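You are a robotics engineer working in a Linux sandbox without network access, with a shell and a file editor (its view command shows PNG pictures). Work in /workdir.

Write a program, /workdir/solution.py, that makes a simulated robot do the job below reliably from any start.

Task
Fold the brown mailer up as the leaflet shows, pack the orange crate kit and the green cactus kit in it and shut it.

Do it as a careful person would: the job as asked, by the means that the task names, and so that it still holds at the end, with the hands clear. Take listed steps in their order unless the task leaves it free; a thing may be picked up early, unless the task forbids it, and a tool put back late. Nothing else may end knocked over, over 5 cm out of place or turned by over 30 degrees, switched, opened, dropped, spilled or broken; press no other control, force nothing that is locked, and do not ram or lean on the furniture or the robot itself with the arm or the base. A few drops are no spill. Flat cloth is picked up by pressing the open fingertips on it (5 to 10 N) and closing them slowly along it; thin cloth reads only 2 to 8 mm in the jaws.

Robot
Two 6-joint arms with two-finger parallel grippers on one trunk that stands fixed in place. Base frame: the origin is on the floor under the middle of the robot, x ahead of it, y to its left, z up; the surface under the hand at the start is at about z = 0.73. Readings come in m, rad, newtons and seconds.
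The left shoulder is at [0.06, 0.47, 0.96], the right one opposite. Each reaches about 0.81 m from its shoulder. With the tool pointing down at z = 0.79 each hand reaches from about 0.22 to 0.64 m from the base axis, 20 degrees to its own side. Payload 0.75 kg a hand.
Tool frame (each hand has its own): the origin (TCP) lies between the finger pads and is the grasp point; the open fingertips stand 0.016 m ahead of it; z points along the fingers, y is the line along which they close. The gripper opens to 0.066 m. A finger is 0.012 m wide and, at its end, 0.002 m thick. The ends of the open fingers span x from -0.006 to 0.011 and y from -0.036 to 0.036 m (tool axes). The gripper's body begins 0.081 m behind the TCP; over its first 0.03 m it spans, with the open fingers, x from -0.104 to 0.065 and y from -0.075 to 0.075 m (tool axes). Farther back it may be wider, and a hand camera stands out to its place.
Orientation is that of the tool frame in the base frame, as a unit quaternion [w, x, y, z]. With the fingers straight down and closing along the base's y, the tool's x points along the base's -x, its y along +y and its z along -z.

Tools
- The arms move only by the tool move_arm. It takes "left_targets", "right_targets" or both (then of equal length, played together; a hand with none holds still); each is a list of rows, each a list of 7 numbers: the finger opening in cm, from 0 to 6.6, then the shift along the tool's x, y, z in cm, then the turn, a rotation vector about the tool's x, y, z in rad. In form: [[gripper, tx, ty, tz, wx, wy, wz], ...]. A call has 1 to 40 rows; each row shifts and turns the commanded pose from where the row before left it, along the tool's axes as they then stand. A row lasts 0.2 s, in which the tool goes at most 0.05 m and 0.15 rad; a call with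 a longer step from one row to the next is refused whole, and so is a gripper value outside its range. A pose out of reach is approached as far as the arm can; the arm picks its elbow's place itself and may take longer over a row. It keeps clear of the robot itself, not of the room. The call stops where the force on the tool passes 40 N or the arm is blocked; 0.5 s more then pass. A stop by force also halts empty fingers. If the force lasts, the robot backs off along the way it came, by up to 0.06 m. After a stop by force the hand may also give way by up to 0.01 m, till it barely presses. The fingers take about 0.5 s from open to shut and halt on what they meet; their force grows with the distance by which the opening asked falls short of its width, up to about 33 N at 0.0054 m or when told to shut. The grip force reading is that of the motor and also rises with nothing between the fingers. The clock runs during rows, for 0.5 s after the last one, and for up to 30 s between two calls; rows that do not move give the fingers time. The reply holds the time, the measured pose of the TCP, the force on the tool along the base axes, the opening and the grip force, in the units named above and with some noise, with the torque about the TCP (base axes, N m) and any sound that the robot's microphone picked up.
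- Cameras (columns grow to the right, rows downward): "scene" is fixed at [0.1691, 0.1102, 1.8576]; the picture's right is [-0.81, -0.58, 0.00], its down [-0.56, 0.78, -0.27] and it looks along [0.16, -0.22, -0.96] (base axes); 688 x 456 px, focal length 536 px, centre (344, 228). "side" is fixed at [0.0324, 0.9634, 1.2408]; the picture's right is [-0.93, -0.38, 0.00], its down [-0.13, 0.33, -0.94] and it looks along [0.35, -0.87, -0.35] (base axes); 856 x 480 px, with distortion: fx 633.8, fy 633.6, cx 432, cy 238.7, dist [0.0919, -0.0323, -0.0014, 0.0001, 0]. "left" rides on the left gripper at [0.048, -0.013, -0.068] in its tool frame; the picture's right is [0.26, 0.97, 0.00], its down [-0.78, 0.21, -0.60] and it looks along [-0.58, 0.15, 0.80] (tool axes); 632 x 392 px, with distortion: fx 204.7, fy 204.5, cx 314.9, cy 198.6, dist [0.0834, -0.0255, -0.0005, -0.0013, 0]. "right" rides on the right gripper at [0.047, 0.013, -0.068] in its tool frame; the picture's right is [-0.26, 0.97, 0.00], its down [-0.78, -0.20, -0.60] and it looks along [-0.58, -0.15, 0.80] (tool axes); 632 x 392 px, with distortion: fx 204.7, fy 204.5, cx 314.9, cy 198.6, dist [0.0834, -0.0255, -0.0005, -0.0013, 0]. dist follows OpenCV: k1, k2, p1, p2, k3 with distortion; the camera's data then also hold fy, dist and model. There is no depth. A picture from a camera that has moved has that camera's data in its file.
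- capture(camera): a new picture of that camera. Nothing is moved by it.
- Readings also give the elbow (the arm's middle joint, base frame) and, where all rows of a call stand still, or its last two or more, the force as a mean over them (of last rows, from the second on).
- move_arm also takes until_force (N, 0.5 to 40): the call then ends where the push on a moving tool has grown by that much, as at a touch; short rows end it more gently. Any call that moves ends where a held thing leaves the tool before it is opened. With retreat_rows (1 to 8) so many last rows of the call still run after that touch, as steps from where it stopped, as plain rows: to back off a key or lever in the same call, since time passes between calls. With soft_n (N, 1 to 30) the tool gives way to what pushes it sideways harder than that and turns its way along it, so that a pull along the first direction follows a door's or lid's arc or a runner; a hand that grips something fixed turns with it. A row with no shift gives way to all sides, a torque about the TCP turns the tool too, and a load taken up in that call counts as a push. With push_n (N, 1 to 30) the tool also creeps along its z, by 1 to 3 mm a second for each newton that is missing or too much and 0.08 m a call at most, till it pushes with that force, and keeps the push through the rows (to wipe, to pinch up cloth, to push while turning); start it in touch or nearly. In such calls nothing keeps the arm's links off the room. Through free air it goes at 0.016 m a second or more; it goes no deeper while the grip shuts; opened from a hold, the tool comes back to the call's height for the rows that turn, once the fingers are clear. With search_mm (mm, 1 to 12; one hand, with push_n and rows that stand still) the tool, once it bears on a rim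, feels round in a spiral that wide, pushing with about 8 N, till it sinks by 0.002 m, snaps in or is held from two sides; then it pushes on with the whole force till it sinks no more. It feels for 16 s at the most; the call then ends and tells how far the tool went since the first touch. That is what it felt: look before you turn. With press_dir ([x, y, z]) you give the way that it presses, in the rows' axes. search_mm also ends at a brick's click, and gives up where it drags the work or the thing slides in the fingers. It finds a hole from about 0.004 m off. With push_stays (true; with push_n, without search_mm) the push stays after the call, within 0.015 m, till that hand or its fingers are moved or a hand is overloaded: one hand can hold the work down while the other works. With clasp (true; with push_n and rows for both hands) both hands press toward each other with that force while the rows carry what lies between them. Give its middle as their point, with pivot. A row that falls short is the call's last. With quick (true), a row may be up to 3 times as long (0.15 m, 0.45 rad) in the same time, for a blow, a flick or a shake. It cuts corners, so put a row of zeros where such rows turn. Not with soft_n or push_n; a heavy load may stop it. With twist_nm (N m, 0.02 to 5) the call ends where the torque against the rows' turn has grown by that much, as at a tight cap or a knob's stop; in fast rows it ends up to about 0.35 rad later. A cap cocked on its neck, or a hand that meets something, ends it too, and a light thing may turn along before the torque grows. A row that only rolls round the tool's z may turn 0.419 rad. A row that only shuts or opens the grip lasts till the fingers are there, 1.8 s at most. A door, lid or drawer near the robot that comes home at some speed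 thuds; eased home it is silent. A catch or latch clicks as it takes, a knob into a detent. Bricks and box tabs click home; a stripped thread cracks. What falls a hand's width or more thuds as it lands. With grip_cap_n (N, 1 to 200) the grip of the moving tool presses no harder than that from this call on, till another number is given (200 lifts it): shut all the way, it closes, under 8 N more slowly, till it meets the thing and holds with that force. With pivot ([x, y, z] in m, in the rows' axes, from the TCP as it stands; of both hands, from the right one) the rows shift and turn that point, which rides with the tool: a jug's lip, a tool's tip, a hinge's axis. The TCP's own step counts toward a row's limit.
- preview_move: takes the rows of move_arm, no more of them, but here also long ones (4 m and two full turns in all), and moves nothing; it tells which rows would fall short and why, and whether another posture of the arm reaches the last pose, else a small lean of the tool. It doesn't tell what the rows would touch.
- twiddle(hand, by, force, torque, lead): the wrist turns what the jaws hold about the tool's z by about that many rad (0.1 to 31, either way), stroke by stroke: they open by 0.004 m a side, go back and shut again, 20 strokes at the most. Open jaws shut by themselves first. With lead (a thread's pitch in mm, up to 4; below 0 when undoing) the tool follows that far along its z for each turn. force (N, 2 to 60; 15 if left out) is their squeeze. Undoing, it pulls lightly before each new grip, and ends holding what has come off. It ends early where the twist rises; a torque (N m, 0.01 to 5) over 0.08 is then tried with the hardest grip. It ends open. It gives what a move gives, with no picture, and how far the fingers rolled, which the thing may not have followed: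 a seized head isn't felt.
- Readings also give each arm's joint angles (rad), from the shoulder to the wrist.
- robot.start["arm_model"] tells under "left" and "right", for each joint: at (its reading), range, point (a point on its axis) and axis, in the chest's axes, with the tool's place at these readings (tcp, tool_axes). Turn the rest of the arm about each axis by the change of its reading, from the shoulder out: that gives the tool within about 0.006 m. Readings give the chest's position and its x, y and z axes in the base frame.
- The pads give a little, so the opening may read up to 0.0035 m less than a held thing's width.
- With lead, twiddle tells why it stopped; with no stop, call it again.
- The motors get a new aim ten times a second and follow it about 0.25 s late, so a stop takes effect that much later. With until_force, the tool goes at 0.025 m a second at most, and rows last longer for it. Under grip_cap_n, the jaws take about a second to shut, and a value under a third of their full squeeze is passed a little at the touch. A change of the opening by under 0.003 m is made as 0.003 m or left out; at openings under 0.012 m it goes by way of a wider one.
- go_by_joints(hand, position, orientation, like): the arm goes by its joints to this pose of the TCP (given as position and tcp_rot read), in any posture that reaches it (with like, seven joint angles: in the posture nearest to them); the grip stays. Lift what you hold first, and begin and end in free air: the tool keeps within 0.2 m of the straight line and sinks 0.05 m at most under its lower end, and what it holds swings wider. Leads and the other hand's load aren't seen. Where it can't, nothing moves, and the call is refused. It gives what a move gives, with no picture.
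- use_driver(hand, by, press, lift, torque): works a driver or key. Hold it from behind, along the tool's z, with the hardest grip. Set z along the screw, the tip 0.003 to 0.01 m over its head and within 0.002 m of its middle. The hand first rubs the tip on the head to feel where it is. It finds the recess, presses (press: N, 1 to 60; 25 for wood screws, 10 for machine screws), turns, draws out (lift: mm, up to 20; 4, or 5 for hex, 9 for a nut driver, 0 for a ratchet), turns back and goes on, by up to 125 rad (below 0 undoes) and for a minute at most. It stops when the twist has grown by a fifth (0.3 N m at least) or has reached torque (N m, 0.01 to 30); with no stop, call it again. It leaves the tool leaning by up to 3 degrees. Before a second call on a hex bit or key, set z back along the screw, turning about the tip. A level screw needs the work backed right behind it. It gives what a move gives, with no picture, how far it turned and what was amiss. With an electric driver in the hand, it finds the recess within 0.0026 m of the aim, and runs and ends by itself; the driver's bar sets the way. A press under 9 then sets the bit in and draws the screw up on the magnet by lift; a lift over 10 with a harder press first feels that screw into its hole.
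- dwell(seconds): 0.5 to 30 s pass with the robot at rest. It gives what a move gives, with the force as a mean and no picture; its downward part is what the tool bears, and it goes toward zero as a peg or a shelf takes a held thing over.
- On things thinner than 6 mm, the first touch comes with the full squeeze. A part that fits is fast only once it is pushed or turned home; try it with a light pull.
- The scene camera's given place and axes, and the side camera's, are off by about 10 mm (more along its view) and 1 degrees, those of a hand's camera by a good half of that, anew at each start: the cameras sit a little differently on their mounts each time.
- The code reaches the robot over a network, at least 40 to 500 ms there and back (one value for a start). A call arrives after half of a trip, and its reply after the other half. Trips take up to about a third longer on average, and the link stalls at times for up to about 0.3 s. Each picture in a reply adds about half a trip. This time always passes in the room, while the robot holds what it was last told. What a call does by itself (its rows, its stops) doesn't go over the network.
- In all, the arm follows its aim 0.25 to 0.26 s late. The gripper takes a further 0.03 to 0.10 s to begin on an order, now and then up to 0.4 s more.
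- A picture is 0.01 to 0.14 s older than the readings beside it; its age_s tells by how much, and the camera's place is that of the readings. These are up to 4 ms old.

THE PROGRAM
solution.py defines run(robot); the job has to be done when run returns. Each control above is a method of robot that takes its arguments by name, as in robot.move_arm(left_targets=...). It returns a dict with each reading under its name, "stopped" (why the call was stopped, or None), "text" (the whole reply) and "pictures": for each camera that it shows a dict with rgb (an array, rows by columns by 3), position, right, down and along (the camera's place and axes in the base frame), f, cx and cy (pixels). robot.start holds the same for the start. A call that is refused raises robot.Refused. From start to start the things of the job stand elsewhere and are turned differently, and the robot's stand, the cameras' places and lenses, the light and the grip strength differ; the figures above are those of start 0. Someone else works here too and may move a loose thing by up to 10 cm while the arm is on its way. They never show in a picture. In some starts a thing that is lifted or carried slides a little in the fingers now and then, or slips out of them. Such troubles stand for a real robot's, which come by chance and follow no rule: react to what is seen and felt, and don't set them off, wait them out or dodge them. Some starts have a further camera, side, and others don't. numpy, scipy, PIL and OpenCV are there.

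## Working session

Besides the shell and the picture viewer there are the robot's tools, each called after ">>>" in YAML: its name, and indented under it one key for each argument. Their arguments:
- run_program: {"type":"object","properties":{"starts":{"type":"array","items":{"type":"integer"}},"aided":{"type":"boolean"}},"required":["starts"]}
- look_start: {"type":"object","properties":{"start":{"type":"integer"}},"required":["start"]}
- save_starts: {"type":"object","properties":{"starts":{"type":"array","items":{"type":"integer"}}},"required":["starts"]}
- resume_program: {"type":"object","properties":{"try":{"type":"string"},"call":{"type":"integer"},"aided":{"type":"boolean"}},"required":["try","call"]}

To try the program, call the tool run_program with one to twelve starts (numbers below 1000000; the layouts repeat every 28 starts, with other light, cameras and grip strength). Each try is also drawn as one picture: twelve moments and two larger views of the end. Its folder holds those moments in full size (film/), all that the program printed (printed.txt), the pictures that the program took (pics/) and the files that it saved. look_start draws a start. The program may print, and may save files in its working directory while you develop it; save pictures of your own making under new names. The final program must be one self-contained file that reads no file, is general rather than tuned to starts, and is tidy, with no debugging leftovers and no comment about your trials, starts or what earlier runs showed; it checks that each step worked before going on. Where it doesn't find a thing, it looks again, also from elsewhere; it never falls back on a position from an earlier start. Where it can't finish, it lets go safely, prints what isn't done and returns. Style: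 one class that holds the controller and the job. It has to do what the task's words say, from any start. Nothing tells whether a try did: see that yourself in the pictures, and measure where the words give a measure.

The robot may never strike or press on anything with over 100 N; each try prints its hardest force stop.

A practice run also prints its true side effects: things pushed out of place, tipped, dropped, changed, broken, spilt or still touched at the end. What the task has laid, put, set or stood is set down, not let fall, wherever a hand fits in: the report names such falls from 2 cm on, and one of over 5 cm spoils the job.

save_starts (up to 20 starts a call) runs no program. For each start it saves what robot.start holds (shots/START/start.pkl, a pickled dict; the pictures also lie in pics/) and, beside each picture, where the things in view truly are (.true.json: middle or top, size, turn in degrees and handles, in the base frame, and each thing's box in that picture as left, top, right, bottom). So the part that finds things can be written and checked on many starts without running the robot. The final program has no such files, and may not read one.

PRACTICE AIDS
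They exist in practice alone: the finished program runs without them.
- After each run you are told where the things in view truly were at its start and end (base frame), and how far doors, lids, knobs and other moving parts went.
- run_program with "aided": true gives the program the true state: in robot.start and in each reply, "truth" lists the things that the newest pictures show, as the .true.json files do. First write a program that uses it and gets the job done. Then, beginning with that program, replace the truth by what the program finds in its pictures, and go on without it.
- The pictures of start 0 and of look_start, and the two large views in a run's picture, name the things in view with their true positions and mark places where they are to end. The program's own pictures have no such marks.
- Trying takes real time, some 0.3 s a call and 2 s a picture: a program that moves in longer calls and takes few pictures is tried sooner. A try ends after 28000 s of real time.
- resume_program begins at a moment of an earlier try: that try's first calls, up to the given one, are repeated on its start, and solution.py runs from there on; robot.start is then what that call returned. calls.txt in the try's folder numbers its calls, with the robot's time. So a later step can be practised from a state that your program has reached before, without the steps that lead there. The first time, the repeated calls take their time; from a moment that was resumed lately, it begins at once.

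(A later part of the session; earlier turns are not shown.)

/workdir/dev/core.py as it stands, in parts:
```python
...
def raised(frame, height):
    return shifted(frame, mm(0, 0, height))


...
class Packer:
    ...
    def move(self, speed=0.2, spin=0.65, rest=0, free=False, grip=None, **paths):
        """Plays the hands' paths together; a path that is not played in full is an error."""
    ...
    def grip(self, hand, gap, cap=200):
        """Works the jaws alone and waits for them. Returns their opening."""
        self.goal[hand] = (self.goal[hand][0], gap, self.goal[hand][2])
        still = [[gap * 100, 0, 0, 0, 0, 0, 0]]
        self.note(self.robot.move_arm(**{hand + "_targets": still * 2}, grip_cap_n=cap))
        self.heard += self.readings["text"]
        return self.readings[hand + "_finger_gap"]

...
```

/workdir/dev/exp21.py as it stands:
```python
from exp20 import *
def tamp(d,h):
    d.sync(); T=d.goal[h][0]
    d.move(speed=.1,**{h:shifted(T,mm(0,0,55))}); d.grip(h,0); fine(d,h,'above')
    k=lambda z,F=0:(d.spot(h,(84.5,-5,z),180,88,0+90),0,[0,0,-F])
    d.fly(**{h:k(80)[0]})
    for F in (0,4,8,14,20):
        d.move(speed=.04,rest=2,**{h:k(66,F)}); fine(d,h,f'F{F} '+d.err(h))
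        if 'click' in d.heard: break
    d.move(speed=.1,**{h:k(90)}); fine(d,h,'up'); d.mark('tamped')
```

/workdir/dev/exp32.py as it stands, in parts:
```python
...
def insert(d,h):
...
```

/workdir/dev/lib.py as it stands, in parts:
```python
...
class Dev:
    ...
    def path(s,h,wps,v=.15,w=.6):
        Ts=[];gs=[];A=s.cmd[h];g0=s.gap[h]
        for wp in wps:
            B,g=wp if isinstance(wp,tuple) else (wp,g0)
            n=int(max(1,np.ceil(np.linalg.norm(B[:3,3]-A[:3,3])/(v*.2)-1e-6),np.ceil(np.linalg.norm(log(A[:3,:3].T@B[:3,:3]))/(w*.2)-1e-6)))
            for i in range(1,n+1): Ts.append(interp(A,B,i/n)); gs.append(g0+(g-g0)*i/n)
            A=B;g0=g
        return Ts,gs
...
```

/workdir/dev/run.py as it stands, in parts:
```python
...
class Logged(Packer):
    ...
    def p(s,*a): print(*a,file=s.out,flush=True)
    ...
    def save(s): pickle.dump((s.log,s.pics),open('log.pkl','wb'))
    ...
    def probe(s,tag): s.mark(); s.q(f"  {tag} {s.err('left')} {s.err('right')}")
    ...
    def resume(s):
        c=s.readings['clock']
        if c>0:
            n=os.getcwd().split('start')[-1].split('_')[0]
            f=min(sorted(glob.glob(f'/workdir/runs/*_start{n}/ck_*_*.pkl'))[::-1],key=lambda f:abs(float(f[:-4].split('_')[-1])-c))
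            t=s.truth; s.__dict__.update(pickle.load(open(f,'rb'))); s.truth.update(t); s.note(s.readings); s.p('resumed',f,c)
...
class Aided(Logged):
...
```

```bash
cd /workdir; cat src/a_base.py src/b_mailer.py src/m_motion.py src/l_init.py src/x_job.py; cat dev/run.py
```

```text
import re

import cv2
import numpy as np
from scipy.spatial.transform import Rotation

inv = np.linalg.inv
norm = np.linalg.norm
rad = np.radians

HANDS = ("left", "right")
SIDE = {"left": -1, "right": 1}      # which end of the mailer a hand works at
OTHER = {"left": "right", "right": "left"}
TABLE = 0.73

# The arm: link lengths, and how its soft joints give and stick.
UPPER_ARM, FOREARM, HAND, UPPER_ARM_BEND = 0.3058, 0.3, 0.1998, 0.1974
FINGERTIP = np.array([0.003, 0.0, 0.0163])                      # from the TCP
GIVE = 1 / np.array([43.0, 265.0, 227.0, 78.0, 37.0, 10.4])     # rad per N m
STICK = np.array([5.5, 11.0, 9.0, 0.0, 4.0, 0.0]) / 1000        # rad
OPEN = 0.066
BODY = np.array([(-112, 0, -100), (-112, 0, -166), (60, 0, -80), (0, 75, -131), (0, -75, -131)]) / 1000
PLATE = (0.195, 0.85)                                           # the robot's own plate: up to this x and z


def rot(vector):
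    return cv2.Rodrigues(np.array(vector, float))[0]


def rotvec(matrix):
    return Rotation.from_matrix(matrix).as_rotvec()


def turn(axis, degrees):
    """Rotation about x, y or z (axis 0, 1 or 2)."""
    return rot(np.eye(3)[axis] * rad(degrees))


def facing(azimuth, slope, roll):
    """A tool that points toward an azimuth and down by a slope. At roll 0 its camera is underneath."""
    return turn(2, azimuth) @ turn(1, 90 + slope) @ turn(2, roll)


def pose(position=(0, 0, 0), rotation=np.eye(3)):
    result = np.eye(4)
    result[:3, :3], result[:3, 3] = rotation, position
    return result


def nudge(six):
    return pose(six[:3], rot(six[3:]))


def apply(frame, points):
    return np.asarray(points) @ frame[:3, :3].T + frame[:3, 3]


def shifted(frame, by):
    return pose(frame[:3, 3] + by, frame[:3, :3])


def between(a, b, share):
    swing = rotvec(a[:3, :3].T @ b[:3, :3])
    return pose(a[:3, 3] + share * (b - a)[:3, 3], a[:3, :3] @ rot(share * swing))


def apart(a, b):
    """Distance and angle between two poses."""
    return norm((b - a)[:3, 3]), norm(rotvec(a[:3, :3].T @ b[:3, :3]))


def unit(vector):
    return np.asarray(vector, float) / norm(vector)


def mm(*values):
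    return np.array(values, float) / 1000


def ray(degrees):
    return np.array([np.cos(rad(degrees)), np.sin(rad(degrees))])


def raised(frame, height):
    return shifted(frame, mm(0, 0, height))


def expect(condition, trouble):
    if not condition:
        raise RuntimeError(trouble)


def wrap(angle):
    return (angle + np.pi) % (2 * np.pi) - np.pi


def forward(q):
    """Pose of the fingertips' middle, from the shoulder, and its position Jacobian."""
    waist = rot([0, 0, q[0]])
    elbow = waist @ rot([0, q[1] + UPPER_ARM_BEND, 0]) @ [0, 0, UPPER_ARM]
    fore = waist @ rot([0, q[1] + q[2], 0])
    wrist = elbow + fore[:, 2] * FOREARM
    rolled = fore @ rot([0, 0, q[3]])
    tool = rolled @ rot([0, q[4], 0]) @ rot([0, 0, q[5]])
    tip = wrist + tool @ (FINGERTIP + [0, 0, HAND])
    axes = [waist[:, 2], waist[:, 1], waist[:, 1], fore[:, 2], rolled[:, 1], tool[:, 2]]
    levers = tip - np.array([np.zeros(3), np.zeros(3), elbow, wrist, wrist, wrist])
    return pose(tip, tool), np.cross(axes, levers).T


def inverse(tip, near=None):
    """Joint angles that give this fingertip pose: the wrist bent forward, or as near to `near` as can be."""
    tool = tip[:3, :3]
    wrist = tip[:3, 3] - tool @ (FINGERTIP + [0, 0, HAND])
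    cosine = (wrist @ wrist - UPPER_ARM ** 2 - FOREARM ** 2) / (2 * UPPER_ARM * FOREARM)
    bend = np.arccos(np.clip(cosine, -1, 1))
    lean = np.arctan2(norm(wrist[:2]), wrist[2]) - np.arctan2(
        FOREARM * np.sin(bend), UPPER_ARM + FOREARM * np.cos(bend))
    waist = np.arctan2(wrist[1], wrist[0])
    m = (rot([0, 0, waist]) @ rot([0, lean + bend, 0])).T @ tool
    angles = np.array([np.arctan2(m[1, 2], m[0, 2]), np.arccos(np.clip(m[2, 2], -1, 1)),
                       np.arctan2(m[2, 1], -m[2, 0])])
    flipped = wrap(angles * [1, -1, 1] + [np.pi, 0, np.pi])
    best = angles if near is None else min(angles, flipped, key=lambda a: np.abs(a - near[3:]).sum())
    return np.r_[waist, lean - UPPER_ARM_BEND, bend + UPPER_ARM_BEND, best]
# The mailer's own frame lies under the middle of its floor: x to the right, y to the lid.
# A panel: the panel it hangs on, a point and the axis of its crease, its outline in the flat blank (mm).
def mirrored(half):
    return half + [(-x, y) for x, y in half[::-1]]


def make_panels():
    panels = {
        "floor": (None, (0, 0), (0, 0), mirrored([(88, -56.5), (88, 56.5)])),
        "front": ("floor", (0, -56.5), (-1, 0),
                  mirrored([(3, -109.5), (8, -112), (11, -120), (85, -120), (85, -56.5)])),
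        "back": ("floor", (0, 56.5), (1, 0), mirrored([(85, 56.5), (85, 119.5)])),
        "lid": ("back", (0, 119.5), (1, 0), mirrored([(76.5, 119.5), (76.5, 229.5)])),
        "tuck": ("lid", (0, 229.5), (1, 0),
                 mirrored([(73, 229.5), (73, 264), (71, 274), (66, 280), (60, 284), (51, 286)])),
    }
    ear = [(85, 59.5), (134, 59.5), (138, 64), (138, 101), (113, 115), (85, 117)]
    wing = [(76.5, 122), (90, 124), (100, 130), (112, 142), (122, 154), (132, 169), (132, 203), (76.5, 222)]
    for hand, side in SIDE.items():
        for name, parent, outline in (
                ("outer", "floor", [(88, -57), (151, -57), (151, 57), (88, 57)]),
                ("top", hand + " outer", [(151, -53.5), (158, -53.5), (158, 53.5), (151, 53.5)]),
                ("inner", hand + " top", [(158, -53.5), (220, -50.5), (220, 50.5), (158, 53.5)]),
                ("front ear", "front", [(x, -y) for x, y in ear]),
                ("back ear", "back", ear),
                ("wing", "lid", wing)):
            panels[f"{hand} {name}"] = (parent, (side * outline[0][0], 0), (0, -side),
                                        [(side * x, y) for x, y in outline])
    return panels


PANELS = make_panels()
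CARD = 0.003
HINGE = np.array([56.5, 64.5])       # y and z of the lid's hinge in the finished box


def own(hand, name):
    """A panel's full name: of a pair, the one on this hand's side."""
    return name if name in PANELS else f"{hand} {name}"


def panel_frames(fold):
    """For each panel, the map from the flat blank to where the crease angles (degrees) put it."""
    frames = {}
    for name, (parent, point, axis, _) in PANELS.items():
        crease = mm(*point, 1.5)
        swing = pose(crease, rot(np.r_[axis, 0] * rad(fold.get(name, 0)))) @ pose(-crease)
        frames[name] = frames[parent] @ swing if parent else np.eye(4)
    return frames


def folded(name, point, fold):
    """Where a point of a panel (mm, in the flat blank) goes with these crease angles."""
    return apply(panel_frames(fold)[name], np.divide(point, 1000)) * 1000


def corners(name, height=CARD):
    outline = np.array(PANELS[name][3]) / 1000
    return np.c_[outline, np.full(len(outline), height)]


# The flat blank as it looks from above, on a grid.
CELL = 0.0015
GRID = np.dstack(np.meshgrid(np.arange(-170, 171) * CELL, np.arange(-100, 214) * CELL, CARD))


def painted(outlines):
    """Share of each grid cell that these outlines (mm) cover."""
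    fine = 4
    image = np.zeros((GRID.shape[0] * fine, GRID.shape[1] * fine), np.uint8)
    for outline in outlines:
        cells = (np.array(outline) / 1000 - GRID[0, 0, :2]) / CELL
        cv2.fillPoly(image, [np.round((cells * fine + (fine - 1) / 2) * 16).astype(np.int32)], 255, shift=4)
    return cv2.resize(image, GRID.shape[1::-1], interpolation=cv2.INTER_AREA).astype(np.float32) / 255


def blur(image, sigma):
    return cv2.GaussianBlur(image, (0, 0), sigma)


def make_template():
    """Pinkness and brightness of the blank: card is pinker than wood, creases and slots are dark."""
    def bar(x0, x1, y0, y1):
        return [(x0, y0), (x1, y0), (x1, y1), (x0, y1)]

    creases = [bar(-half, half, y - 2, y + 2) for half, y in ((88, -56.5), (88, 56.5), (77, 119.5), (73, 229.5))]
    slots, slits = [], []
    for s in (-1, 1):
        creases += [bar(s * x - 2, s * x + 2, y0, y1) for x, y0, y1 in (
            (88, -57, 57), (151, -55, 55), (158, -54, 54), (85, 59, 118), (85, -118, -59), (76.5, 122, 222))]
        for t in (-1, 1):
            slots.append(bar(s * 78.7, s * 83.3, t * 18, t * 42))
            slits.append(bar(s * 86, s * 135, t * 57.3, t * 59.2))
    card = painted([panel[3] for panel in PANELS.values()] + slits)
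    crease = blur(painted(creases), 1)
    return card + 0.5 * crease, -0.12 * crease - 0.5 * painted(slots + slits)


TEMPLATE = make_template()
class Motion:
    def setup_arms(self):
        self.readings = self.robot.start
        model = self.readings["arm_model"]
        self.shoulder = {h: pose(np.add(self.readings["chest position"], model[h]["point"][1])) for h in HANDS}
        self.joints = {}
        self.trail = {h: np.array([STICK, -STICK]) for h in HANDS}    # behind the aim, either way
        self.way = {h: np.zeros(6) for h in HANDS}
        self.note(self.readings)
        self.aim = {h: self.read_tcp(h) for h in HANDS}
        self.goal = {h: (self.tip(h), OPEN, np.zeros(3)) for h in HANDS}
        self.planned = dict(self.joints)

    def note(self, reply):
        self.readings = reply
        for h in HANDS:
            read = np.delete(reply[h + "_joint angles"], 2) * [SIDE[h], 1, 1, SIDE[h], 1, SIDE[h]]
            self.joints[h] = inverse(inv(self.shoulder[h]) @ self.read_tcp(h) @ pose(FINGERTIP), read)

    def read_tcp(self, hand):
        w, x, y, z = self.readings[hand + "_tcp_rot"]
        return pose(self.readings[hand + "_position"], Rotation.from_quat([x, y, z, w]).as_matrix())

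    def tip(self, hand, joints=None, state=None):
        """Where the fingertips' middle truly is."""
        offset, stand, _ = (self.state if state is None else state)[PART[hand]].reshape(3, 6)
        return self.shoulder[hand] @ nudge(stand) @ forward((self.joints[hand] if joints is None else joints) + offset)[0]

    def sampled(self, hand, keys, speed, spin):
        """The way through the key frames (pose, opening, force), cut into rows."""
        rows, last = [], self.goal[hand]
        for key in keys:
            key = key if isinstance(key, tuple) else (key,)
            frame = key[0]
            gap = key[1] if len(key) > 1 and key[1] is not None else last[1]
            force = np.array(key[2], float) if len(key) > 2 else np.zeros(3)
            distance, angle = apart(last[0], frame)
            count = int(np.ceil(max(distance / speed / 0.2, angle / spin / 0.2, norm(force - last[2]) / 8, 0.5)))
            for share in np.arange(1, count + 1) / count:
                rows.append((between(last[0], frame, share), last[1] + share * (gap - last[1]),
                             last[2] + share * (force - last[2])))
            last = (frame, gap, force)
        return rows

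    def aims(self, hand, rows):
        """What to command so that the soft, sticking joints follow these rows."""
        shoulder, q, way = self.shoulder[hand], self.planned[hand], self.way[hand]
        offset, stand, _ = self.state[PART[hand]].reshape(3, 6)
        for frame, gap, force in rows:
            wanted = inverse(inv(shoulder @ nudge(stand)) @ frame, q + offset) - offset
            load = GIVE * (forward(wanted)[1].T @ force)
            way = np.clip(way + wrap(wanted - q) / 0.002, -1, 1)
            q = wanted
            up, down = self.trail[hand]
            trail = (up + down) / 2 + way * (up - down) / 2
            yield shoulder @ forward(q + load + trail)[0] @ pose(-FINGERTIP), gap, q, way

    def move(self, speed=0.2, spin=0.65, rest=0, free=False, grip=None, **paths):
        """Plays the hands' paths together; a path that is not played in full is an error."""
        rows = {h: self.sampled(h, p if isinstance(p, list) else [p], speed, spin) for h, p in paths.items()}
        count = max(map(len, rows.values())) + rest
        plans = {h: list(self.aims(h, r + r[-1:] * (count - len(r)))) for h, r in rows.items()}
        still = {h: (self.aim[h], self.goal[h][1]) for h in HANDS}
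        for h in plans:
            self.goal[h], self.planned[h], self.way[h] = rows[h][-1], *plans[h][-1][2:]
        whole = self.play([still | {h: plans[h][i][:2] for h in plans} for i in range(count)], list(plans), grip)
        if not whole:
            for h in HANDS if self.readings["stopped"] else plans:
                self.aim[h], self.planned[h] = self.read_tcp(h), self.joints[h]
                self.goal[h] = (self.tip(h), self.goal[h][1], np.zeros(3))
            raise RuntimeError(self.readings["stopped"] or "a pose is out of reach")
        for h in plans if free else ():
            _, _, q, way = plans[h][-1]
            error = np.clip(wrap(q - self.joints[h]), -0.01, 0.01) * (STICK > 0)
            self.trail[h] += 0.35 * error * np.array([way > 0.9, way < -0.9])

    def play(self, stations, hands, grip):
        """Commands these poses and openings in turn.

        Card that slides out from between the jaws is no reason to give up, nor is a single force stop:
        much of the force that is read is the joints' own friction.
        """
        options, excuses = {} if grip is None else {"grip_cap_n": grip}, "left the tool|force on the tool"
        while stations:
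            table, leads_to = {h: [] for h in hands}, []
            for i, station in enumerate(stations):
                sizes = [apart(self.aim[h], station[h][0]) for h in hands]
                parts = int(np.ceil(max(max(d / 0.049, a / 0.148, 0.5) for d, a in sizes)))
                if len(leads_to) + parts > 40:
                    break
                leads_to += [i] * parts
                for h in hands:
                    start, (end, gap) = self.aim[h], station[h]
                    for share in np.arange(1, parts + 1) / parts:
                        here = between(start, end, share)
                        step = inv(self.aim[h]) @ here
                        table[h].append([min(max(gap * 100, 0), 6.6), *step[:3, 3] * 100, *rotvec(step[:3, :3])])
                        self.aim[h] = here
            reply = self.robot.move_arm(**{h + "_targets": t for h, t in table.items()}, **options)
            self.note(reply)
            self.heard += reply["text"]
            stop = re.search(rf"row (\d+).*({excuses})", reply["stopped"] or "")
            if stop:
                self.aim = {h: self.read_tcp(h) for h in HANDS}
                stations, hands, options = stations[leads_to[min(int(stop[1]), len(leads_to)) - 1]:], HANDS, {}
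                excuses = "left the tool" if "force" in stop[2] else excuses
            elif reply["stopped"] or "short" in reply["text"] or "out of reach" in reply["text"]:
                return False
            else:
                stations = stations[leads_to[-1] + 1:]
        return True

    def grip(self, hand, gap, cap=200):
        """Works the jaws alone and waits for them. Returns their opening."""
        self.goal[hand] = (self.goal[hand][0], gap, self.goal[hand][2])
        still = [[gap * 100, 0, 0, 0, 0, 0, 0]]
        self.note(self.robot.move_arm(**{hand + "_targets": still * 2}, grip_cap_n=cap))
        self.heard += self.readings["text"]
        return self.readings[hand + "_finger_gap"]

    def lag(self, hand):
        return apart(self.tip(hand), self.goal[hand][0])[0]

    def at_ease(self, hand, frame):
        """Whether the arm takes this pose well within its limits, with the gripper off the robot's plate."""
        q = inverse(inv(self.shoulder[hand]) @ frame)
        body = apply(frame, BODY)
        return (q[1] < 1.08 and 0.62 < q[2] < 2.85 and 0.35 < q[4] < 2.0 and max(abs(q[3]), abs(q[5])) < 2.8
                and np.all((body[:, 0] > PLATE[0]) | (body[:, 2] > PLATE[1])))
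class Init:
    def __init__(self, robot):
        self.robot = robot
        self.heard = ""
        self.state = np.zeros(len(SPREAD))
        self.spread = np.diag(SPREAD ** 2)
        self.fold = dict.fromkeys(PANELS, 0.0)      # each panel's angle on its crease
        self.latched = set()                        # the sides whose tabs have clicked home
        self.on_rim = set()                         # the hand that steadies the box by a side wall
        self.kits = {}                              # where the kits were last seen
        self.setup_arms()
class Job:
    def steps(self):
        yield "find the mailer", self.find_mailer
        yield "calibrate the arms", self.calibrate
        yield "move the kits aside", self.park_kits
        yield "lay the blank square", self.place_blank
        yield "calibrate the arms", self.calibrate
        yield "lift the lid", self.lift_lid
        yield "lift the front wall", self.lever_front
        yield "fold the back wall", self.fold_back
        yield "fold the front wall", self.fold_front
        for hand in ("right", "left"):
            yield f"fold the {hand} ears", self.fold_ears, hand
        for hand in ("right", "left"):
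            yield f"fold the {hand} side wall", self.fold_side, hand
        for name in KITS:
            yield f"pack the {name} kit", self.pack, name
        yield "fold the left wing", self.fold_wing, "left"
        yield "bend the tuck flap", self.bend_tuck, "right"
        yield "fold the right wing", self.fold_wing, "right"
        yield "shut the lid", self.shut_lid, "right"

    def attempt(self, what, step, *arguments):
        """Tries a step until its check passes; after a mishap the hands let go and it is seen how things stand."""
        for _ in range(3):
            try:
                if step(*arguments):
                    return
                trouble = "its check failed"
            except RuntimeError as error:
                trouble = str(error)
                self.probe("mishap: " + trouble)
                self.on_rim.clear()
                self.withdraw()
                self.look(*PANELS)
        raise RuntimeError(f"could not {what}: {trouble}")

    def probe(self, tag):
        pass
"""development harness: logging, checkpoints, and stand-ins for sight that use the truth"""
import pickle,os,glob,time,traceback
from core import *
import core
cv2.setNumThreads(1)
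np.set_printoptions(precision=1,suppress=True,linewidth=170)
LONG={'front':'front wall','back':'back wall','lid':'lid','tuck':'tuck flap'}
for h in HANDS: LONG.update({f'{h} outer':f'{h} outer wall',f'{h} top':f'{h} wall top',f'{h} inner':f'{h} inner wall',f'{h} wing':f'{h} lid wing',f'{h} front ear':f'{h} front ear',f'{h} back ear':f'{h} back ear'})
SHORT={n:(''.join(w[0] for w in n.split()) if ' ' in n else {'front':'F','back':'B','lid':'L','tuck':'T'}[n]) for n in LONG}
KITNAME={'orange':'orange crate kit','green':'green cactus kit'}
class Spy:
    def __init__(s,robot,dev): s._r=robot; s._d=dev; s.start=robot.start; s.Refused=robot.Refused
    def __getattr__(s,n):
        f=getattr(s._r,n)
        def g(**k):
            r=f(**k); s._d.spy(n,k,r); return r
        return g
class Logged(Packer):
    SKIP=('robot','out','log','pics','readings','truth','seen','fresh','t0')
    def __init__(s,robot):
        s.out=open('log.txt','w'); s.truth={}; s.seen={}; s.fresh={}; s.log=[]; s.pics=[]; s.ncall=0; s.nlook=0; s.step=0; s.names=None; s.t0=time.time()
        s.spy('start',{},robot.start); Packer.__init__(s,Spy(robot,s))
    def p(s,*a): print(*a,file=s.out,flush=True)
    def spy(s,n,k,r):
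        if n!='start': s.ncall+=1
        if 'truth' in r:
            s.seen={t['name'].replace('brown mailer ',''):t for t in r['truth']}; s.truth.update(s.seen); s.fresh.update(s.seen)
        if r.get('stopped'): s.p('   STOPPED',s.where(),r['stopped'][:90])
        for l in r.get('text','').split('\n'):
            if n!='start' and any(w in l for w in('sound','heard','short','click','thud')): s.p('   TEXT',s.where(),l[:330])
        if n=='capture':
            c=k['camera']; p=r['pictures'][c]; name=f'p{len(s.pics):03d}_{c}.png'; cv2.imwrite(name,p['rgb'][:,:,::-1])
            s.pics.append({a:b for a,b in p.items() if a!='rgb'}|dict(file=name,camera=c,look=s.nlook,step=s.step,names=s.names,where=s.where(),truth=dict(s.seen),joints={h:s.joints[h].copy() for h in HANDS},state=s.state.copy(),spread=s.spread.copy(),fold=dict(s.fold),tcp={h:s.read_tcp(h) for h in HANDS},gaps={h:s.readings[h+'_finger_gap'] for h in HANDS},shoulder=s.shoulder,ncall=s.ncall))
        else: s.log.append({a:b for a,b in r.items() if a not in('pictures','text','arm_model')})
    def where(s):
        st=[f for f in traceback.extract_stack() if f.filename.endswith('core.py') and f.name not in('move','play','attempt','capture','fly','look')]
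        return '>'.join(f'{f.name}' for f in st[-2:])+(f':{st[-1].lineno}' if st else '')
    def save(s): pickle.dump((s.log,s.pics),open('log.pkl','wb'))
    def angles(s,T): return ' '.join(f"{SHORT[n]}={T[l]['now']:.0f}" for n,l in LONG.items() if l in T and abs(T[l]['now'])>2.5)
    def q(s,tag='',T=None):
        m=s.truth.get('brown mailer')
        s.p(f"{s.ncall} {s.readings['clock']:.0f}s",tag,'|',*(['%.0f,%.0f,%.0f'%(m['centre'][0]*1000,m['centre'][1]*1000,m['yaw'])+(f" tilt{m['tilt']}" if m['tilt'] else ''),s.angles(T or s.seen)] if m else []))
    def err(s,h):
        T=s.tip(h);G=s.goal[h][0]; e=s.mailer()[:3,:3].T@(T-G)[:3,3]*1000; return f"{h[0]}e{e[0]:.0f},{e[1]:.0f},{e[2]:.0f} g{s.readings[h+'_finger_gap']*1000:.1f}"
    def probe(s,tag): s.mark(); s.q(f"  {tag} {s.err('left')} {s.err('right')}")
    def mark(s):
        pickle.dump({k:v for k,v in s.__dict__.items() if k not in s.SKIP}|{'truth':s.truth},open(f'ck_{s.step:02d}_{s.readings["clock"]:.1f}.pkl','wb'))
    def resume(s):
        c=s.readings['clock']
        if c>0:
            n=os.getcwd().split('start')[-1].split('_')[0]
            f=min(sorted(glob.glob(f'/workdir/runs/*_start{n}/ck_*_*.pkl'))[::-1],key=lambda f:abs(float(f[:-4].split('_')[-1])-c))
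            t=s.truth; s.__dict__.update(pickle.load(open(f,'rb'))); s.truth.update(t); s.note(s.readings); s.p('resumed',f,c)
    def main(s,until=99,skip=()):
        try:
            s.resume()
            for i,(what,*step) in enumerate(s.steps()):
                if i<s.step or i in skip: continue
                if i>until: break
                s.step=i; s.note(s.robot.dwell(seconds=.5)); s.mark(); s.p(f'== {i} {what} (call {s.ncall}, {s.readings["clock"]:.0f}s, real {time.time()-s.t0:.0f}s cpu {time.process_time():.0f}s)')
                s.attempt(what,*step); s.save()
            s.step=i; s.note(s.robot.dwell(seconds=.5)); s.mark(); s.p(f'== END (call {s.ncall}, {s.readings["clock"]:.0f}s, real {time.time()-s.t0:.0f}s cpu {time.process_time():.0f}s)')
        except RuntimeError as e: s.p('GAVE UP',e)
        except Exception: s.p(traceback.format_exc()[-900:])
        finally: s.save()
    def true_place(s):
        m=s.truth['brown mailer']; return np.array([*m['centre'][:2],rad(m['yaw'])])
    def true_kit(s,name):
        t=s.truth[KITNAME[name]]; return pose([*t['centre'][:2],t['foot_top_z'][0]],turn(2,t['yaw']-90))
class Aided(Logged):
    gauge=np.zeros(3)
    def regauge(s): s.gauge=s.state[-3:]-s.true_place(); s.gauge[2]=0
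    def calibrate(s):
        ok=Packer.calibrate(s); s.regauge(); s.p('   gauge',s.gauge*1000,'yaw',np.degrees(wrap(s.state[-1]-s.true_place()[2])).round(1)); return ok
    def look(s,*names):
        s.nlook+=1; s.names=names; s.fresh={}; pics=[s.capture(c) for c in('scene','left','right')]; s.names=None
        s.state[-3:]=s.true_place()+s.gauge
        for n,l in LONG.items():
            if l in s.fresh: s.fold[n]=s.fresh[l]['now']
        s.q(f'look{s.nlook} {s.where()}',s.fresh)
    def find_kit(s,name,hand,near):
        s.nlook+=1; s.names=(name,); s.capture(hand); s.names=None
        K=shifted(s.true_kit(name),s.gauge*[1,1,0]); K=min((K,K@pose(rotation=turn(2,180))),key=lambda k:apart(k,near)[1]); s.kits[name]=K
        t=s.truth[KITNAME[name]]; s.p('   kit',name,hand,t['centre'],t['yaw'],t['tilt']); return K
    def locate_kit(s,name):
        s.nlook+=1; s.names=(name,); s.capture('scene'); s.capture('left'); s.names=None
        s.kits[name]=shifted(s.true_kit(name),s.gauge*[1,1,0]); return s.kits[name]
    def packed(s,name):
        K=inv(s.mailer())@shifted(s.true_kit(name),s.gauge*[1,1,0]); s.p('   packed',name,K[:3,3]*1000,s.truth[KITNAME[name]]['tilt']); return abs(K[0,3])<.06 and abs(K[1,3])<.02
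```

```bash
cd /workdir; cat dev/LG; dev/LG 100 133 'lfe|lbe|rw|L' | tail -22; grep -n "def rock" -A14 dev/exp21.py dev/exp20.py dev/exp19.py | head -60; cat src/r_walls.py | sed -n 1,45p
```

```text
#!/bin/bash
# LG run start [grep -v pattern] : compact log
f=$(ls -d /workdir/runs/$(printf %03d $((10#$1)))_start$2)/log.txt
sed -E 's/fold_side>//; s/ [0-9]+s / /; s/:[0-9]+ \|/ |/' $f | grep -v "  ear" | sed -E "s/ ($3)=-?[0-9]+//g" | cut -c1-${W:-150}
333 look40 fold_side | 405,26,-100 B=92 ro=41 rt=48 ri=20 rfe=76 rbe=88
334   up le-6,-0,0 g1.9 re2,8,4 g57.8 | 404,26,-100 B=92 ro=88 rt=50 ri=24 rfe=89 rbe=90
335   in le-6,0,1 g1.9 re-1,2,1 g45.2 | 404,27,-100 F=81 B=91 ro=90 rt=64 ri=68 rfe=91 rbe=90
336   in le-7,1,1 g1.9 re-1,1,-1 g26.2 | 405,29,-100 F=82 B=91 ro=90 rt=67 ri=97 rfe=91 rbe=90
339   clamped le-5,-1,1 g1.9 re-0,0,-1 g8.4 | 403,26,-101 F=82 B=91 ro=90 rt=69 ri=111 rfe=90 rbe=90
340   eased 14.4 le-5,-1,1 g1.9 re-0,1,-2 g8.4 | 403,26,-100 F=82 B=91 ro=90 rt=69 ri=111 rfe=90 rbe=90
347 look41 hold_upright | 403,26,-100 F=82 B=91 ro=90 rt=69 ri=111 rfe=90 rbe=90
350   drawn le-0,-0,1 g1.9 re-1,1,-2 g8.4 | 403,27,-100 F=91 B=91 lw=-3 ro=90 rt=69 ri=111 rfe=90 rbe=90
353   rocked le-1,-0,1 g1.9 re-0,2,-1 g9.5 | 404,27,-100 F=91 B=91 lw=-3 ro=90 rt=70 ri=110 rfe=90 rbe=90
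356   opened le-0,0,1 g1.9 re-1,2,-4 g21.7 | 405,26,-100 F=91 B=82 ro=90 rt=68 ri=106 rfe=90 rbe=90
359   clamped le1,1,1 g1.9 re0,0,-0 g8.7 | 405,26,-100 F=91 B=82 ro=90 rt=68 ri=112 rfe=90 rbe=90
360   rocked le0,2,1 g1.9 re-0,3,1 g9.5 | 407,26,-99 tilt1 F=91 B=82 ro=90 rt=70 ri=110 rfe=90 rbe=90
363   opened le0,2,1 g1.9 re-2,2,-4 g21.7 | 407,26,-99 F=91 B=82 ro=89 rt=66 ri=105 rfe=90 rbe=89
366   clamped le0,2,1 g1.9 re0,0,-0 g8.7 | 406,26,-100 F=91 B=82 ro=90 rt=67 ri=113 rfe=90 rbe=90
367   rocked le-0,3,1 g1.9 re-0,4,2 g9.5 | 409,27,-99 tilt1 F=91 B=82 ro=90 rt=70 ri=110 rfe=90 rbe=90
370   opened le-0,3,1 g1.9 re-1,2,-3 g21.7 | 408,26,-99 F=91 B=82 ro=90 rt=66 ri=106 rfe=90 rbe=89
374   tamp 4 le0,3,1 g1.9 re-2,4,5 g0.0 | 407,26,-99 F=92 ro=52 rt=44 ri=70 rfe=88 rbe=82
375   tamp 8 le0,3,1 g1.9 re-2,4,5 g0.0 | 407,26,-99 F=92 ro=52 rt=44 ri=70 rfe=88 rbe=82
376   tamp 14 le0,3,1 g1.9 re-2,4,5 g0.0 | 407,26,-99 F=92 ro=52 rt=42 ri=72 rfe=88 rbe=83
377   tamp 20 le0,3,0 g1.9 re-2,4,4 g0.0 | 407,26,-99 F=92 ro=51 rt=41 ri=73 rfe=88 rbe=82
388 look42 fold_side | 406,27,-100 ro=50 rt=41 ri=68 rfe=79 rbe=79
GAVE UP check failed
# Where the box stands for its walls, for rolling its sides and for packing: each is limited by the arms' reach.
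WALLS_AT, SIDES_AT, PACKING_AT = (0.378, -0.05), (0.397, -0.028), (0.365, -0.015)
# Pushing the lid over from behind. By the back wall's angle: the fingertip's radius, azimuth, slope and roll.
PUSH = np.array([(42, 104, 189, 14, 24), (60, 90, 196, 16, 22), (80, 72, 201, 22, 24), (100, 60, 202, 23, 24),
                 (120, 55, 205, 28, 24), (140, 52, 206, 33, 27), (170, 50, 207, 39, 28)], float)


class Walls:
    def lift_lid(self):
        """Bends a wing up as a handle and lifts the lid and the back wall by it."""
        def handle(back, gap=0, depth=22):
            point = self.on("right", "wing", (76.5 + depth, 180, 1.5), {"back": back, "wing": 90})
            return self.spot("right", point, 90, 84 - 0.62 * back, 0), gap

        key = self.swinger("right", "wing", 183, 90)
        self.fly(gap=OPEN, left=self.spot("left", (100, 100, 120), 160, 70, 70),
                 right=self.spot("right", (150, 120, 90), 180, 79, 90))
        self.hold("left", (40, 170), 150, 57, 60)
        self.fold.update(back=0, lid=0)
        if self.fold["right wing"] < 20:
            self.pry("right", key, 55.5, 80, 9)
            self.fold["right wing"] = 36
        self.fly(gap=OPEN, right=key(75, 45, 15)[0])
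        self.look("right wing")
        expect(self.fold["right wing"] > 15, "the wing did not come up")
        self.move(speed=0.15, right=[key(72, 8), key(45, 12)])
        self.move(speed=0.08, right=[key(45, 35, gap=0.06), key(45, 55, gap=0.05), key(45, 70, gap=0.04),
                                     handle(0, 0.02, 30), handle(0, 0.012)])
        self.fold["right wing"] = 90
        expect(self.pinch("right"), "the jaws missed the wing")
        self.lift("left", by=30)
        self.hold("left", (55, -20), 175, 58, 0)
        self.move(speed=0.07, rest=10, right=[handle(a) for a in np.linspace(0, 98, 11)[1:]])
        self.move(speed=0.07, right=[handle(a) for a in np.linspace(98, 45, 6)[1:]])
        self.grip("right", 0.03)
        self.fold.update({"back": 42, "right wing": 52})
        self.move(right=(handle(45)[0] @ pose(mm(0, 0, -60)), 0.05))
        self.stand_by("right")
        self.look("back", "right wing")
        if self.fold["back"] > 30:
            self.drag("left", WALLS_AT)
        self.lift("left", by=50)
        self.stand_by("left")
        return self.fold["back"] > 30
```

```bash
cd /workdir; cat > solution.py <<'E'
import sys; sys.path.insert(0,'/workdir/dev')
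from run import *
def run(robot):
    s=Aided(robot); s.resume(); h='right'
    def P(t): s.probe(t+(' CLICK' if 'click' in s.heard else '')+f" f{s.readings[h+'_grasp_force']:.0f}")
    try:
        fr=s.goal[h][0]
        s.move(rest=1,right=(fr,None,[0,0,-5])); P('down')
        s.grip(h,0.0062); P('g6.2')
        s.grip(h,0.0093); P('g9.3')
        for dz in(3,6,9):
            s.move(speed=.02,rest=1,right=(raised(fr,-dz),None,[0,0,-5])); P(f'dz{dz}')
            if 'click' in s.heard: break
        if 'click' not in s.heard:
            s.grip(h,0.0124); P('g12.4')
            s.move(speed=.02,rest=1,right=(raised(fr,-12),None,[0,0,-5])); P('dz12')
    except RuntimeError as e: s.p('ERR',e)
    s.save()
E
```

```text
(no output)
```

>>> resume_program:
  try: "100_start133"
  call: 350
  aided: true

```text
start 133: the program ran to its end; ended at 573 s after 8 calls; force stops 0; side effects: mailer is still touched; mailer left front ear is still touched; mailer right inner is still touched; mailer front is still touched; picture: runs/101_start133/film.png
truly, at the start (base frame, m): brown mailer middle [0.297, -0.045, 0.731], turned -93.0 degrees; orange crate kit middle [0.491, 0.193, 0.738], turned -96.0 degrees; brown mailer inside top [0.301, -0.046, 0.733], turned -93.0 degrees; green cactus kit middle [0.346, 0.296, 0.739], turned -103.0 degrees; brown mailer left inner wall middle [0.308, 0.143, 0.731], turned to 0.0 degrees (shut 90.0, open 0.0); brown mailer left wall top middle [0.306, 0.109, 0.731], turned to 0.0 degrees (shut 90.0, open 0.0); brown mailer left outer wall middle [0.304, 0.074, 0.731], turned to -0.0 degrees (shut 90.0, open 0.0); pink-potted cactus middle [0.43, 0.365, 0.753], turned -81.0 degrees; brown mailer left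 back ear middle [0.39, 0.059, 0.731], turned to 0.0 degrees (shut 90.0, open 0.0); blue-potted cactus middle [0.49, 0.365, 0.745], turned -63.0 degrees; brown mailer left lid wing middle [0.477, 0.044, 0.731], turned to 0.0 degrees (shut 90.0, open 0.0); brown mailer left front ear middle [0.217, 0.07, 0.731], turned to -0.0 degrees (shut 90.0, open 0.0); red-potted cactus middle [0.43, 0.425, 0.745], turned -90.0 degrees; brown mailer front wall middle [0.209, -0.04, 0.731], turned to 0.0 degrees (shut 90.0, open 0.0); white-potted cactus middle [0.55, 0.365, 0.749], turned -45.0 degrees; brown mailer right outer wall middle [0.29, -0.165, 0.731], turned to -0.0 degrees (shut 90.0, open 0.0)
truly, at the end (base frame, m): brown mailer middle [0.404, 0.026, 0.731], turned -100.0 degrees; orange crate kit middle [0.345, 0.414, 0.738], turned 45.0 degrees; brown mailer inside top [0.408, 0.026, 0.733], turned -100.0 degrees; green cactus kit middle [0.346, 0.296, 0.739], turned -103.0 degrees; brown mailer right outer wall middle [0.388, -0.061, 0.763], turned to 89.9 degrees (shut 90.0, open 0.0); brown mailer right inner wall middle [0.389, -0.053, 0.766], turned to 110.3 degrees (shut 90.0, open 0.0); brown mailer right front ear middle [0.358, -0.052, 0.761], turned to 89.6 degrees (shut 90.0, open 0.0); brown mailer left front ear middle [0.388, 0.115, 0.761], turned to 90.0 degrees (shut 90.0, open 0.0); brown mailer right wall top middle [0.389, -0.058, 0.796], turned to 67.4 degrees (shut 90.0, open 0.0); brown mailer right back ear middle [0.424, -0.064, 0.765], turned to 89.5 degrees (shut 90.0, open 0.0); brown mailer left back ear middle [0.455, 0.108, 0.765], turned to 79.2 degrees (shut 90.0, open 0.0); brown mailer left outer wall middle [0.425, 0.144,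 0.732], turned to 0.6 degrees (shut 90.0, open 0.0); brown mailer left wall top middle [0.431, 0.179, 0.732], turned to -0.1 degrees (shut 90.0, open 0.0); brown mailer front wall middle [0.349, 0.036, 0.763], turned to 91.4 degrees (shut 90.0, open 0.0); brown mailer back wall middle [0.463, 0.015, 0.763], turned to 82.3 degrees (shut 90.0, open 0.0); brown mailer left inner wall middle [0.437, 0.212, 0.732], turned to -0.1 degrees (shut 90.0, open 0.0)
truly, parts that move: brown mailer left inner wall turns from 90 (shut) to 0 (open) degrees: 0 at the start, -0.1 to 0 on the way, -0.1 at the end; brown mailer left wall top turns from 90 (shut) to 0 (open) degrees: 0 at the start, -0.1 to 0 on the way, -0.1 at the end; brown mailer left outer wall turns from 90 (shut) to 0 (open) degrees: -0 at the start, -0 to 0.6 on the way, 0.6 at the end; brown mailer left back ear turns from 90 (shut) to 0 (open) degrees: 0 at the start, 0 to 90.2 on the way, 79.2 at the end; brown mailer left lid wing turns from 90 (shut) to 0 (open) degrees: 0 at the start, -3 to 0.3 on the way, -3 at the end; brown mailer left front ear turns from 90 (shut) to 0 (open) degrees: -0 at the start, -0 to 90.4 on the way, 90 at the end; brown mailer front wall turns from 90 (shut) to 0 (open) degrees: 0 at the start, 0 to 92.4 on the way, 91.4 at the end; brown mailer right outer wall turns from 90 (shut) to 0 (open) degrees: -0 at the start, -0 to 90.4 on the way, 89.9 at the end
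```

```bash
cd /workdir; dev/LG 101 133 'lfe|lbe|rw|L|lw'
```

```text
resumed /workdir/runs/100_start133/ck_11_561.6.pkl 561.6
351   down f15 le-0,0,1 g1.9 re-1,2,-2 g8.4 | 403,27,-100 F=91 B=91 ro=90 rt=69 ri=111 rfe=90 rbe=90
352   g6.2 f14 le0,0,1 g1.9 re-1,2,-2 g8.4 | 403,27,-100 F=91 B=91 ro=90 rt=69 ri=111 rfe=90 rbe=90
353   g9.3 f2 le-0,0,1 g1.9 re-1,1,-2 g9.5 | 403,26,-100 F=91 B=82 ro=90 rt=68 ri=112 rfe=90 rbe=90
354   dz3 f2 le-0,0,1 g1.9 re-1,2,-2 g9.9 | 404,26,-100 F=91 B=82 ro=90 rt=68 ri=112 rfe=90 rbe=90
355   dz6 f1 le0,0,1 g1.9 re-1,1,-1 g9.5 | 404,26,-100 F=91 B=82 ro=90 rt=68 ri=112 rfe=90 rbe=90
356   dz9 f2 le0,0,1 g1.9 re-0,2,-1 g9.5 | 404,26,-100 F=91 B=82 ro=90 rt=68 ri=112 rfe=90 rbe=90
357   g12.4 f0 le0,0,1 g1.9 re-1,2,-3 g12.5 | 404,26,-100 F=91 B=82 ro=90 rt=67 ri=110 rfe=90 rbe=90
358   dz12 f0 le0,0,1 g1.9 re-1,2,-2 g12.5 | 404,26,-100 F=91 B=82 ro=90 rt=67 ri=110 rfe=90 rbe=90
```

```bash
cd /workdir; ls runs/058*/ | head -20; for r in 056 058 059; do echo "== $r"; cat runs/${r}*/solution.py 2>/dev/null | head -30; done; cat dev/exp21.py; sed -n 28,46p dev/exp20.py; tail -12 runs/058*/log.txt | cut -c1-170
```

```text
calls.txt
ck_leftcreased.pkl
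ck_leftcurled.pkl
ck_leftin.pkl
ck_leftlatched.pkl
ck_leftraised.pkl
ck_leftup.pkl
film
film.png
log.pkl
log.txt
p_00_left.png
pics
printed.txt
solution.py
== 056
import sys; sys.path.insert(0,'/workdir/dev')
from dbg import *
import exp18 as X
def run(robot):
    d=Dev(robot)
    try: d.load('054_start49','rightshut'); d.ncall=200; X.finish(d,'right')
    except RuntimeError: pass
    finally: d.save()
== 058
import sys; sys.path.insert(0,'/workdir/dev')
from dbg import *
import exp20 as X
def run(robot):
    d=Dev(robot)
    try: d.load('056_start49','rightopened'); d.ncall=213; X.side2(d)
    except RuntimeError: pass
    finally: d.save()
== 059
import sys; sys.path.insert(0,'/workdir/dev')
from dbg import *
import exp21 as X
def run(robot):
    d=Dev(robot)
    try: d.load('058_start49','leftlatched'); d.ncall=274; d.heard=''; X.tamp(d,'left')
    except RuntimeError: pass
    finally: d.save()
from exp20 import *
def tamp(d,h):
    d.sync(); T=d.goal[h][0]
    d.move(speed=.1,**{h:shifted(T,mm(0,0,55))}); d.grip(h,0); fine(d,h,'above')
    k=lambda z,F=0:(d.spot(h,(84.5,-5,z),180,88,0+90),0,[0,0,-F])
    d.fly(**{h:k(80)[0]})
    for F in (0,4,8,14,20):
        d.move(speed=.04,rest=2,**{h:k(66,F)}); fine(d,h,f'F{F} '+d.err(h))
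        if 'click' in d.heard: break
    d.move(speed=.1,**{h:k(90)}); fine(d,h,'up'); d.mark('tamped')
    steps(d,[k(p,20,8,30),k(p+10,42,15,28,(-1.5,0)),k(32,70,20,27,(-2,-.5)),k(18,100,20,26,(-2,-2)),k(8,125,20,24,(-1.5,-3)),k(2,145,18,22,(-1,-5)),k(0,155,15,20,(0,-8))],1,hand=h,tag='curl')
    d.move(speed=.05,**{h:[k(5,120,10,24),k(10,90,5,28)]}); d.move(speed=.1,**{h:[k(12,50,0,30),shifted(k(12,45,0,30)[0],d.toward(h,mm(30,0,0)))]}); d.q('curled'); d.mark(h+'curled')
def roll2(d,h,rock=False):
    d.sync(); d.readfold(own(h,'top'),own(h,'outer')); p0=d.fold[own(h,'outer')]; d.fold[own(h,'top')]=0; k=lambda *a:okey(d,h,*a)
    T=k(p0,44,6)[0]
    d.fly(gap=.057,**{h:[shifted(T,d.toward(h,mm(85,0,10))),shifted(T,d.toward(h,mm(60,0,3)))]}); d.move(speed=.08,**{h:shifted(T,d.toward(h,mm(12,0,-3)))}); d.q('near')
    steps(d,[k(p0,44,6),k(p0+10,44,8,1),k(40,44,10,1.5),k(55,46,12,1.5),k(70,50,13,1.5),k(82,54,14,2),k(91,57,16,2.5)],4,hand=h,tag='up'); d.mark(h+'up')
    J=lambda z,sl,g,Fz=0,Fx=-1:jaw(d,h,(89.5,z),sl,g,(Fx,Fz))
    steps(d,[J(43,64,50,-1.5),J(38,70,44,-2),J(33,76,36,-2),J(30,82,27,-2),J(28,87,20,-2,0),J(28,90,15,-2,0)],2,hand=h,tag='in',speed=.04); d.mark(h+'in')
    T=J(28,90,10)[0]; d.heard=''
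    for n in range(3):
        d.move(**{h:(T,.015,[0,0,-3])}); d.grip(h,0); fine(d,h,'shut')
        if n: 
            for a in (8,0): d.move(rest=1,**{h:(T@pose(rotation=turn(0,a*SIDE[h])),0,[0,0,-8])}); fine(d,h,f'rock{a}')
        d.move(**{h:T}); d.grip(h,.025); fine(d,h,'opened')
        if 'click' in d.heard: break
    d.mark(h+'latched')
def side2(d):
    free(d); raise_side(d,'left',(15,-14,180,68,180)); crease(d,'left'); curl(d,'left'); roll2(d,'left')
CHECKPOINT leftin call 258 clock 469.6
260 472s shut g18.1 f33.0 [89.1, 96.6, 65.0] | 0.413 -0.049 0.731 -96.0 0 bw=88 fw=88 lbe=89 lfe=89 liw=65 low=89 lwt=97 rbe=90 rfe=90 riw=97 row=90 rwt=82
262 474s opened g25.1 f1.0 [89.0, 96.4, 62.3] | 0.413 -0.049 0.731 -96.0 0 bw=88 fw=88 lbe=89 lfe=89 liw=62 low=89 lwt=96 rbe=90 rfe=90 riw=97 row=90 rwt=82
264 477s shut g16.9 f32.9 [89.0, 90.0, 74.1] | 0.413 -0.048 0.731 -96.0 0 bw=88 fw=88 lbe=89 lfe=89 liw=74 low=89 lwt=90 rbe=90 rfe=90 riw=97 row=90 rwt=82
265 478s rock8 g18.5 f32.7 [90.4, 84.2, 80.4] | 0.413 -0.048 0.731 -96.0 0 bw=88 fw=88 lbe=90 lfe=90 liw=80 low=90 lwt=84 rbe=90 rfe=90 riw=97 row=90 rwt=82
266 480s rock0 g8.3 f25.0 [90.0, 70.3, 109.7] | 0.413 -0.048 0.731 -96.0 0 bw=87 fw=88 lbe=90 lfe=90 liw=110 low=90 lwt=70 rbe=90 rfe=90 riw=97 row=90 rwt=82
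268 482s opened g25.3 f0.0 [89.8, 69.4, 109.1] | 0.413 -0.048 0.731 -96.0 0 bw=88 fw=88 lbe=90 lfe=90 liw=109 low=90 lwt=69 rbe=90 rfe=90 riw=97 row=90 rwt=82
270 485s shut g8.3 f33.0 [90.2, 69.0, 111.0] | 0.413 -0.048 0.731 -96.0 0 bw=88 fw=88 lbe=90 lfe=90 liw=111 low=90 lwt=69 rbe=90 rfe=90 riw=97 row=90 rwt=82
271 486s rock8 g9.7 f32.8 [90.4, 77.7, 102.6] | 0.413 -0.048 0.731 -96.0 0 bw=88 fw=88 lbe=90 lfe=90 liw=103 low=90 lwt=78 rbe=90 rfe=90 riw=97 row=90 rwt=82
272 487s rock0 g8.3 f33.1 [89.9, 75.1, 105.1] | 0.413 -0.048 0.731 -96.0 0 bw=88 fw=88 lbe=90 lfe=90 liw=105 low=90 lwt=75 rbe=90 rfe=90 riw=97 row=90 rwt=82
274 489s opened g25.3 f0.0 [89.7, 75.6, 103.6] | 0.413 -0.048 0.731 -96.0 0 bw=88 fw=88 lbe=90 lfe=90 liw=104 low=90 lwt=76 rbe=90 rfe=90 riw=97 row=90 rwt=82
CHECKPOINT leftlatched call 274 clock 489.4
```

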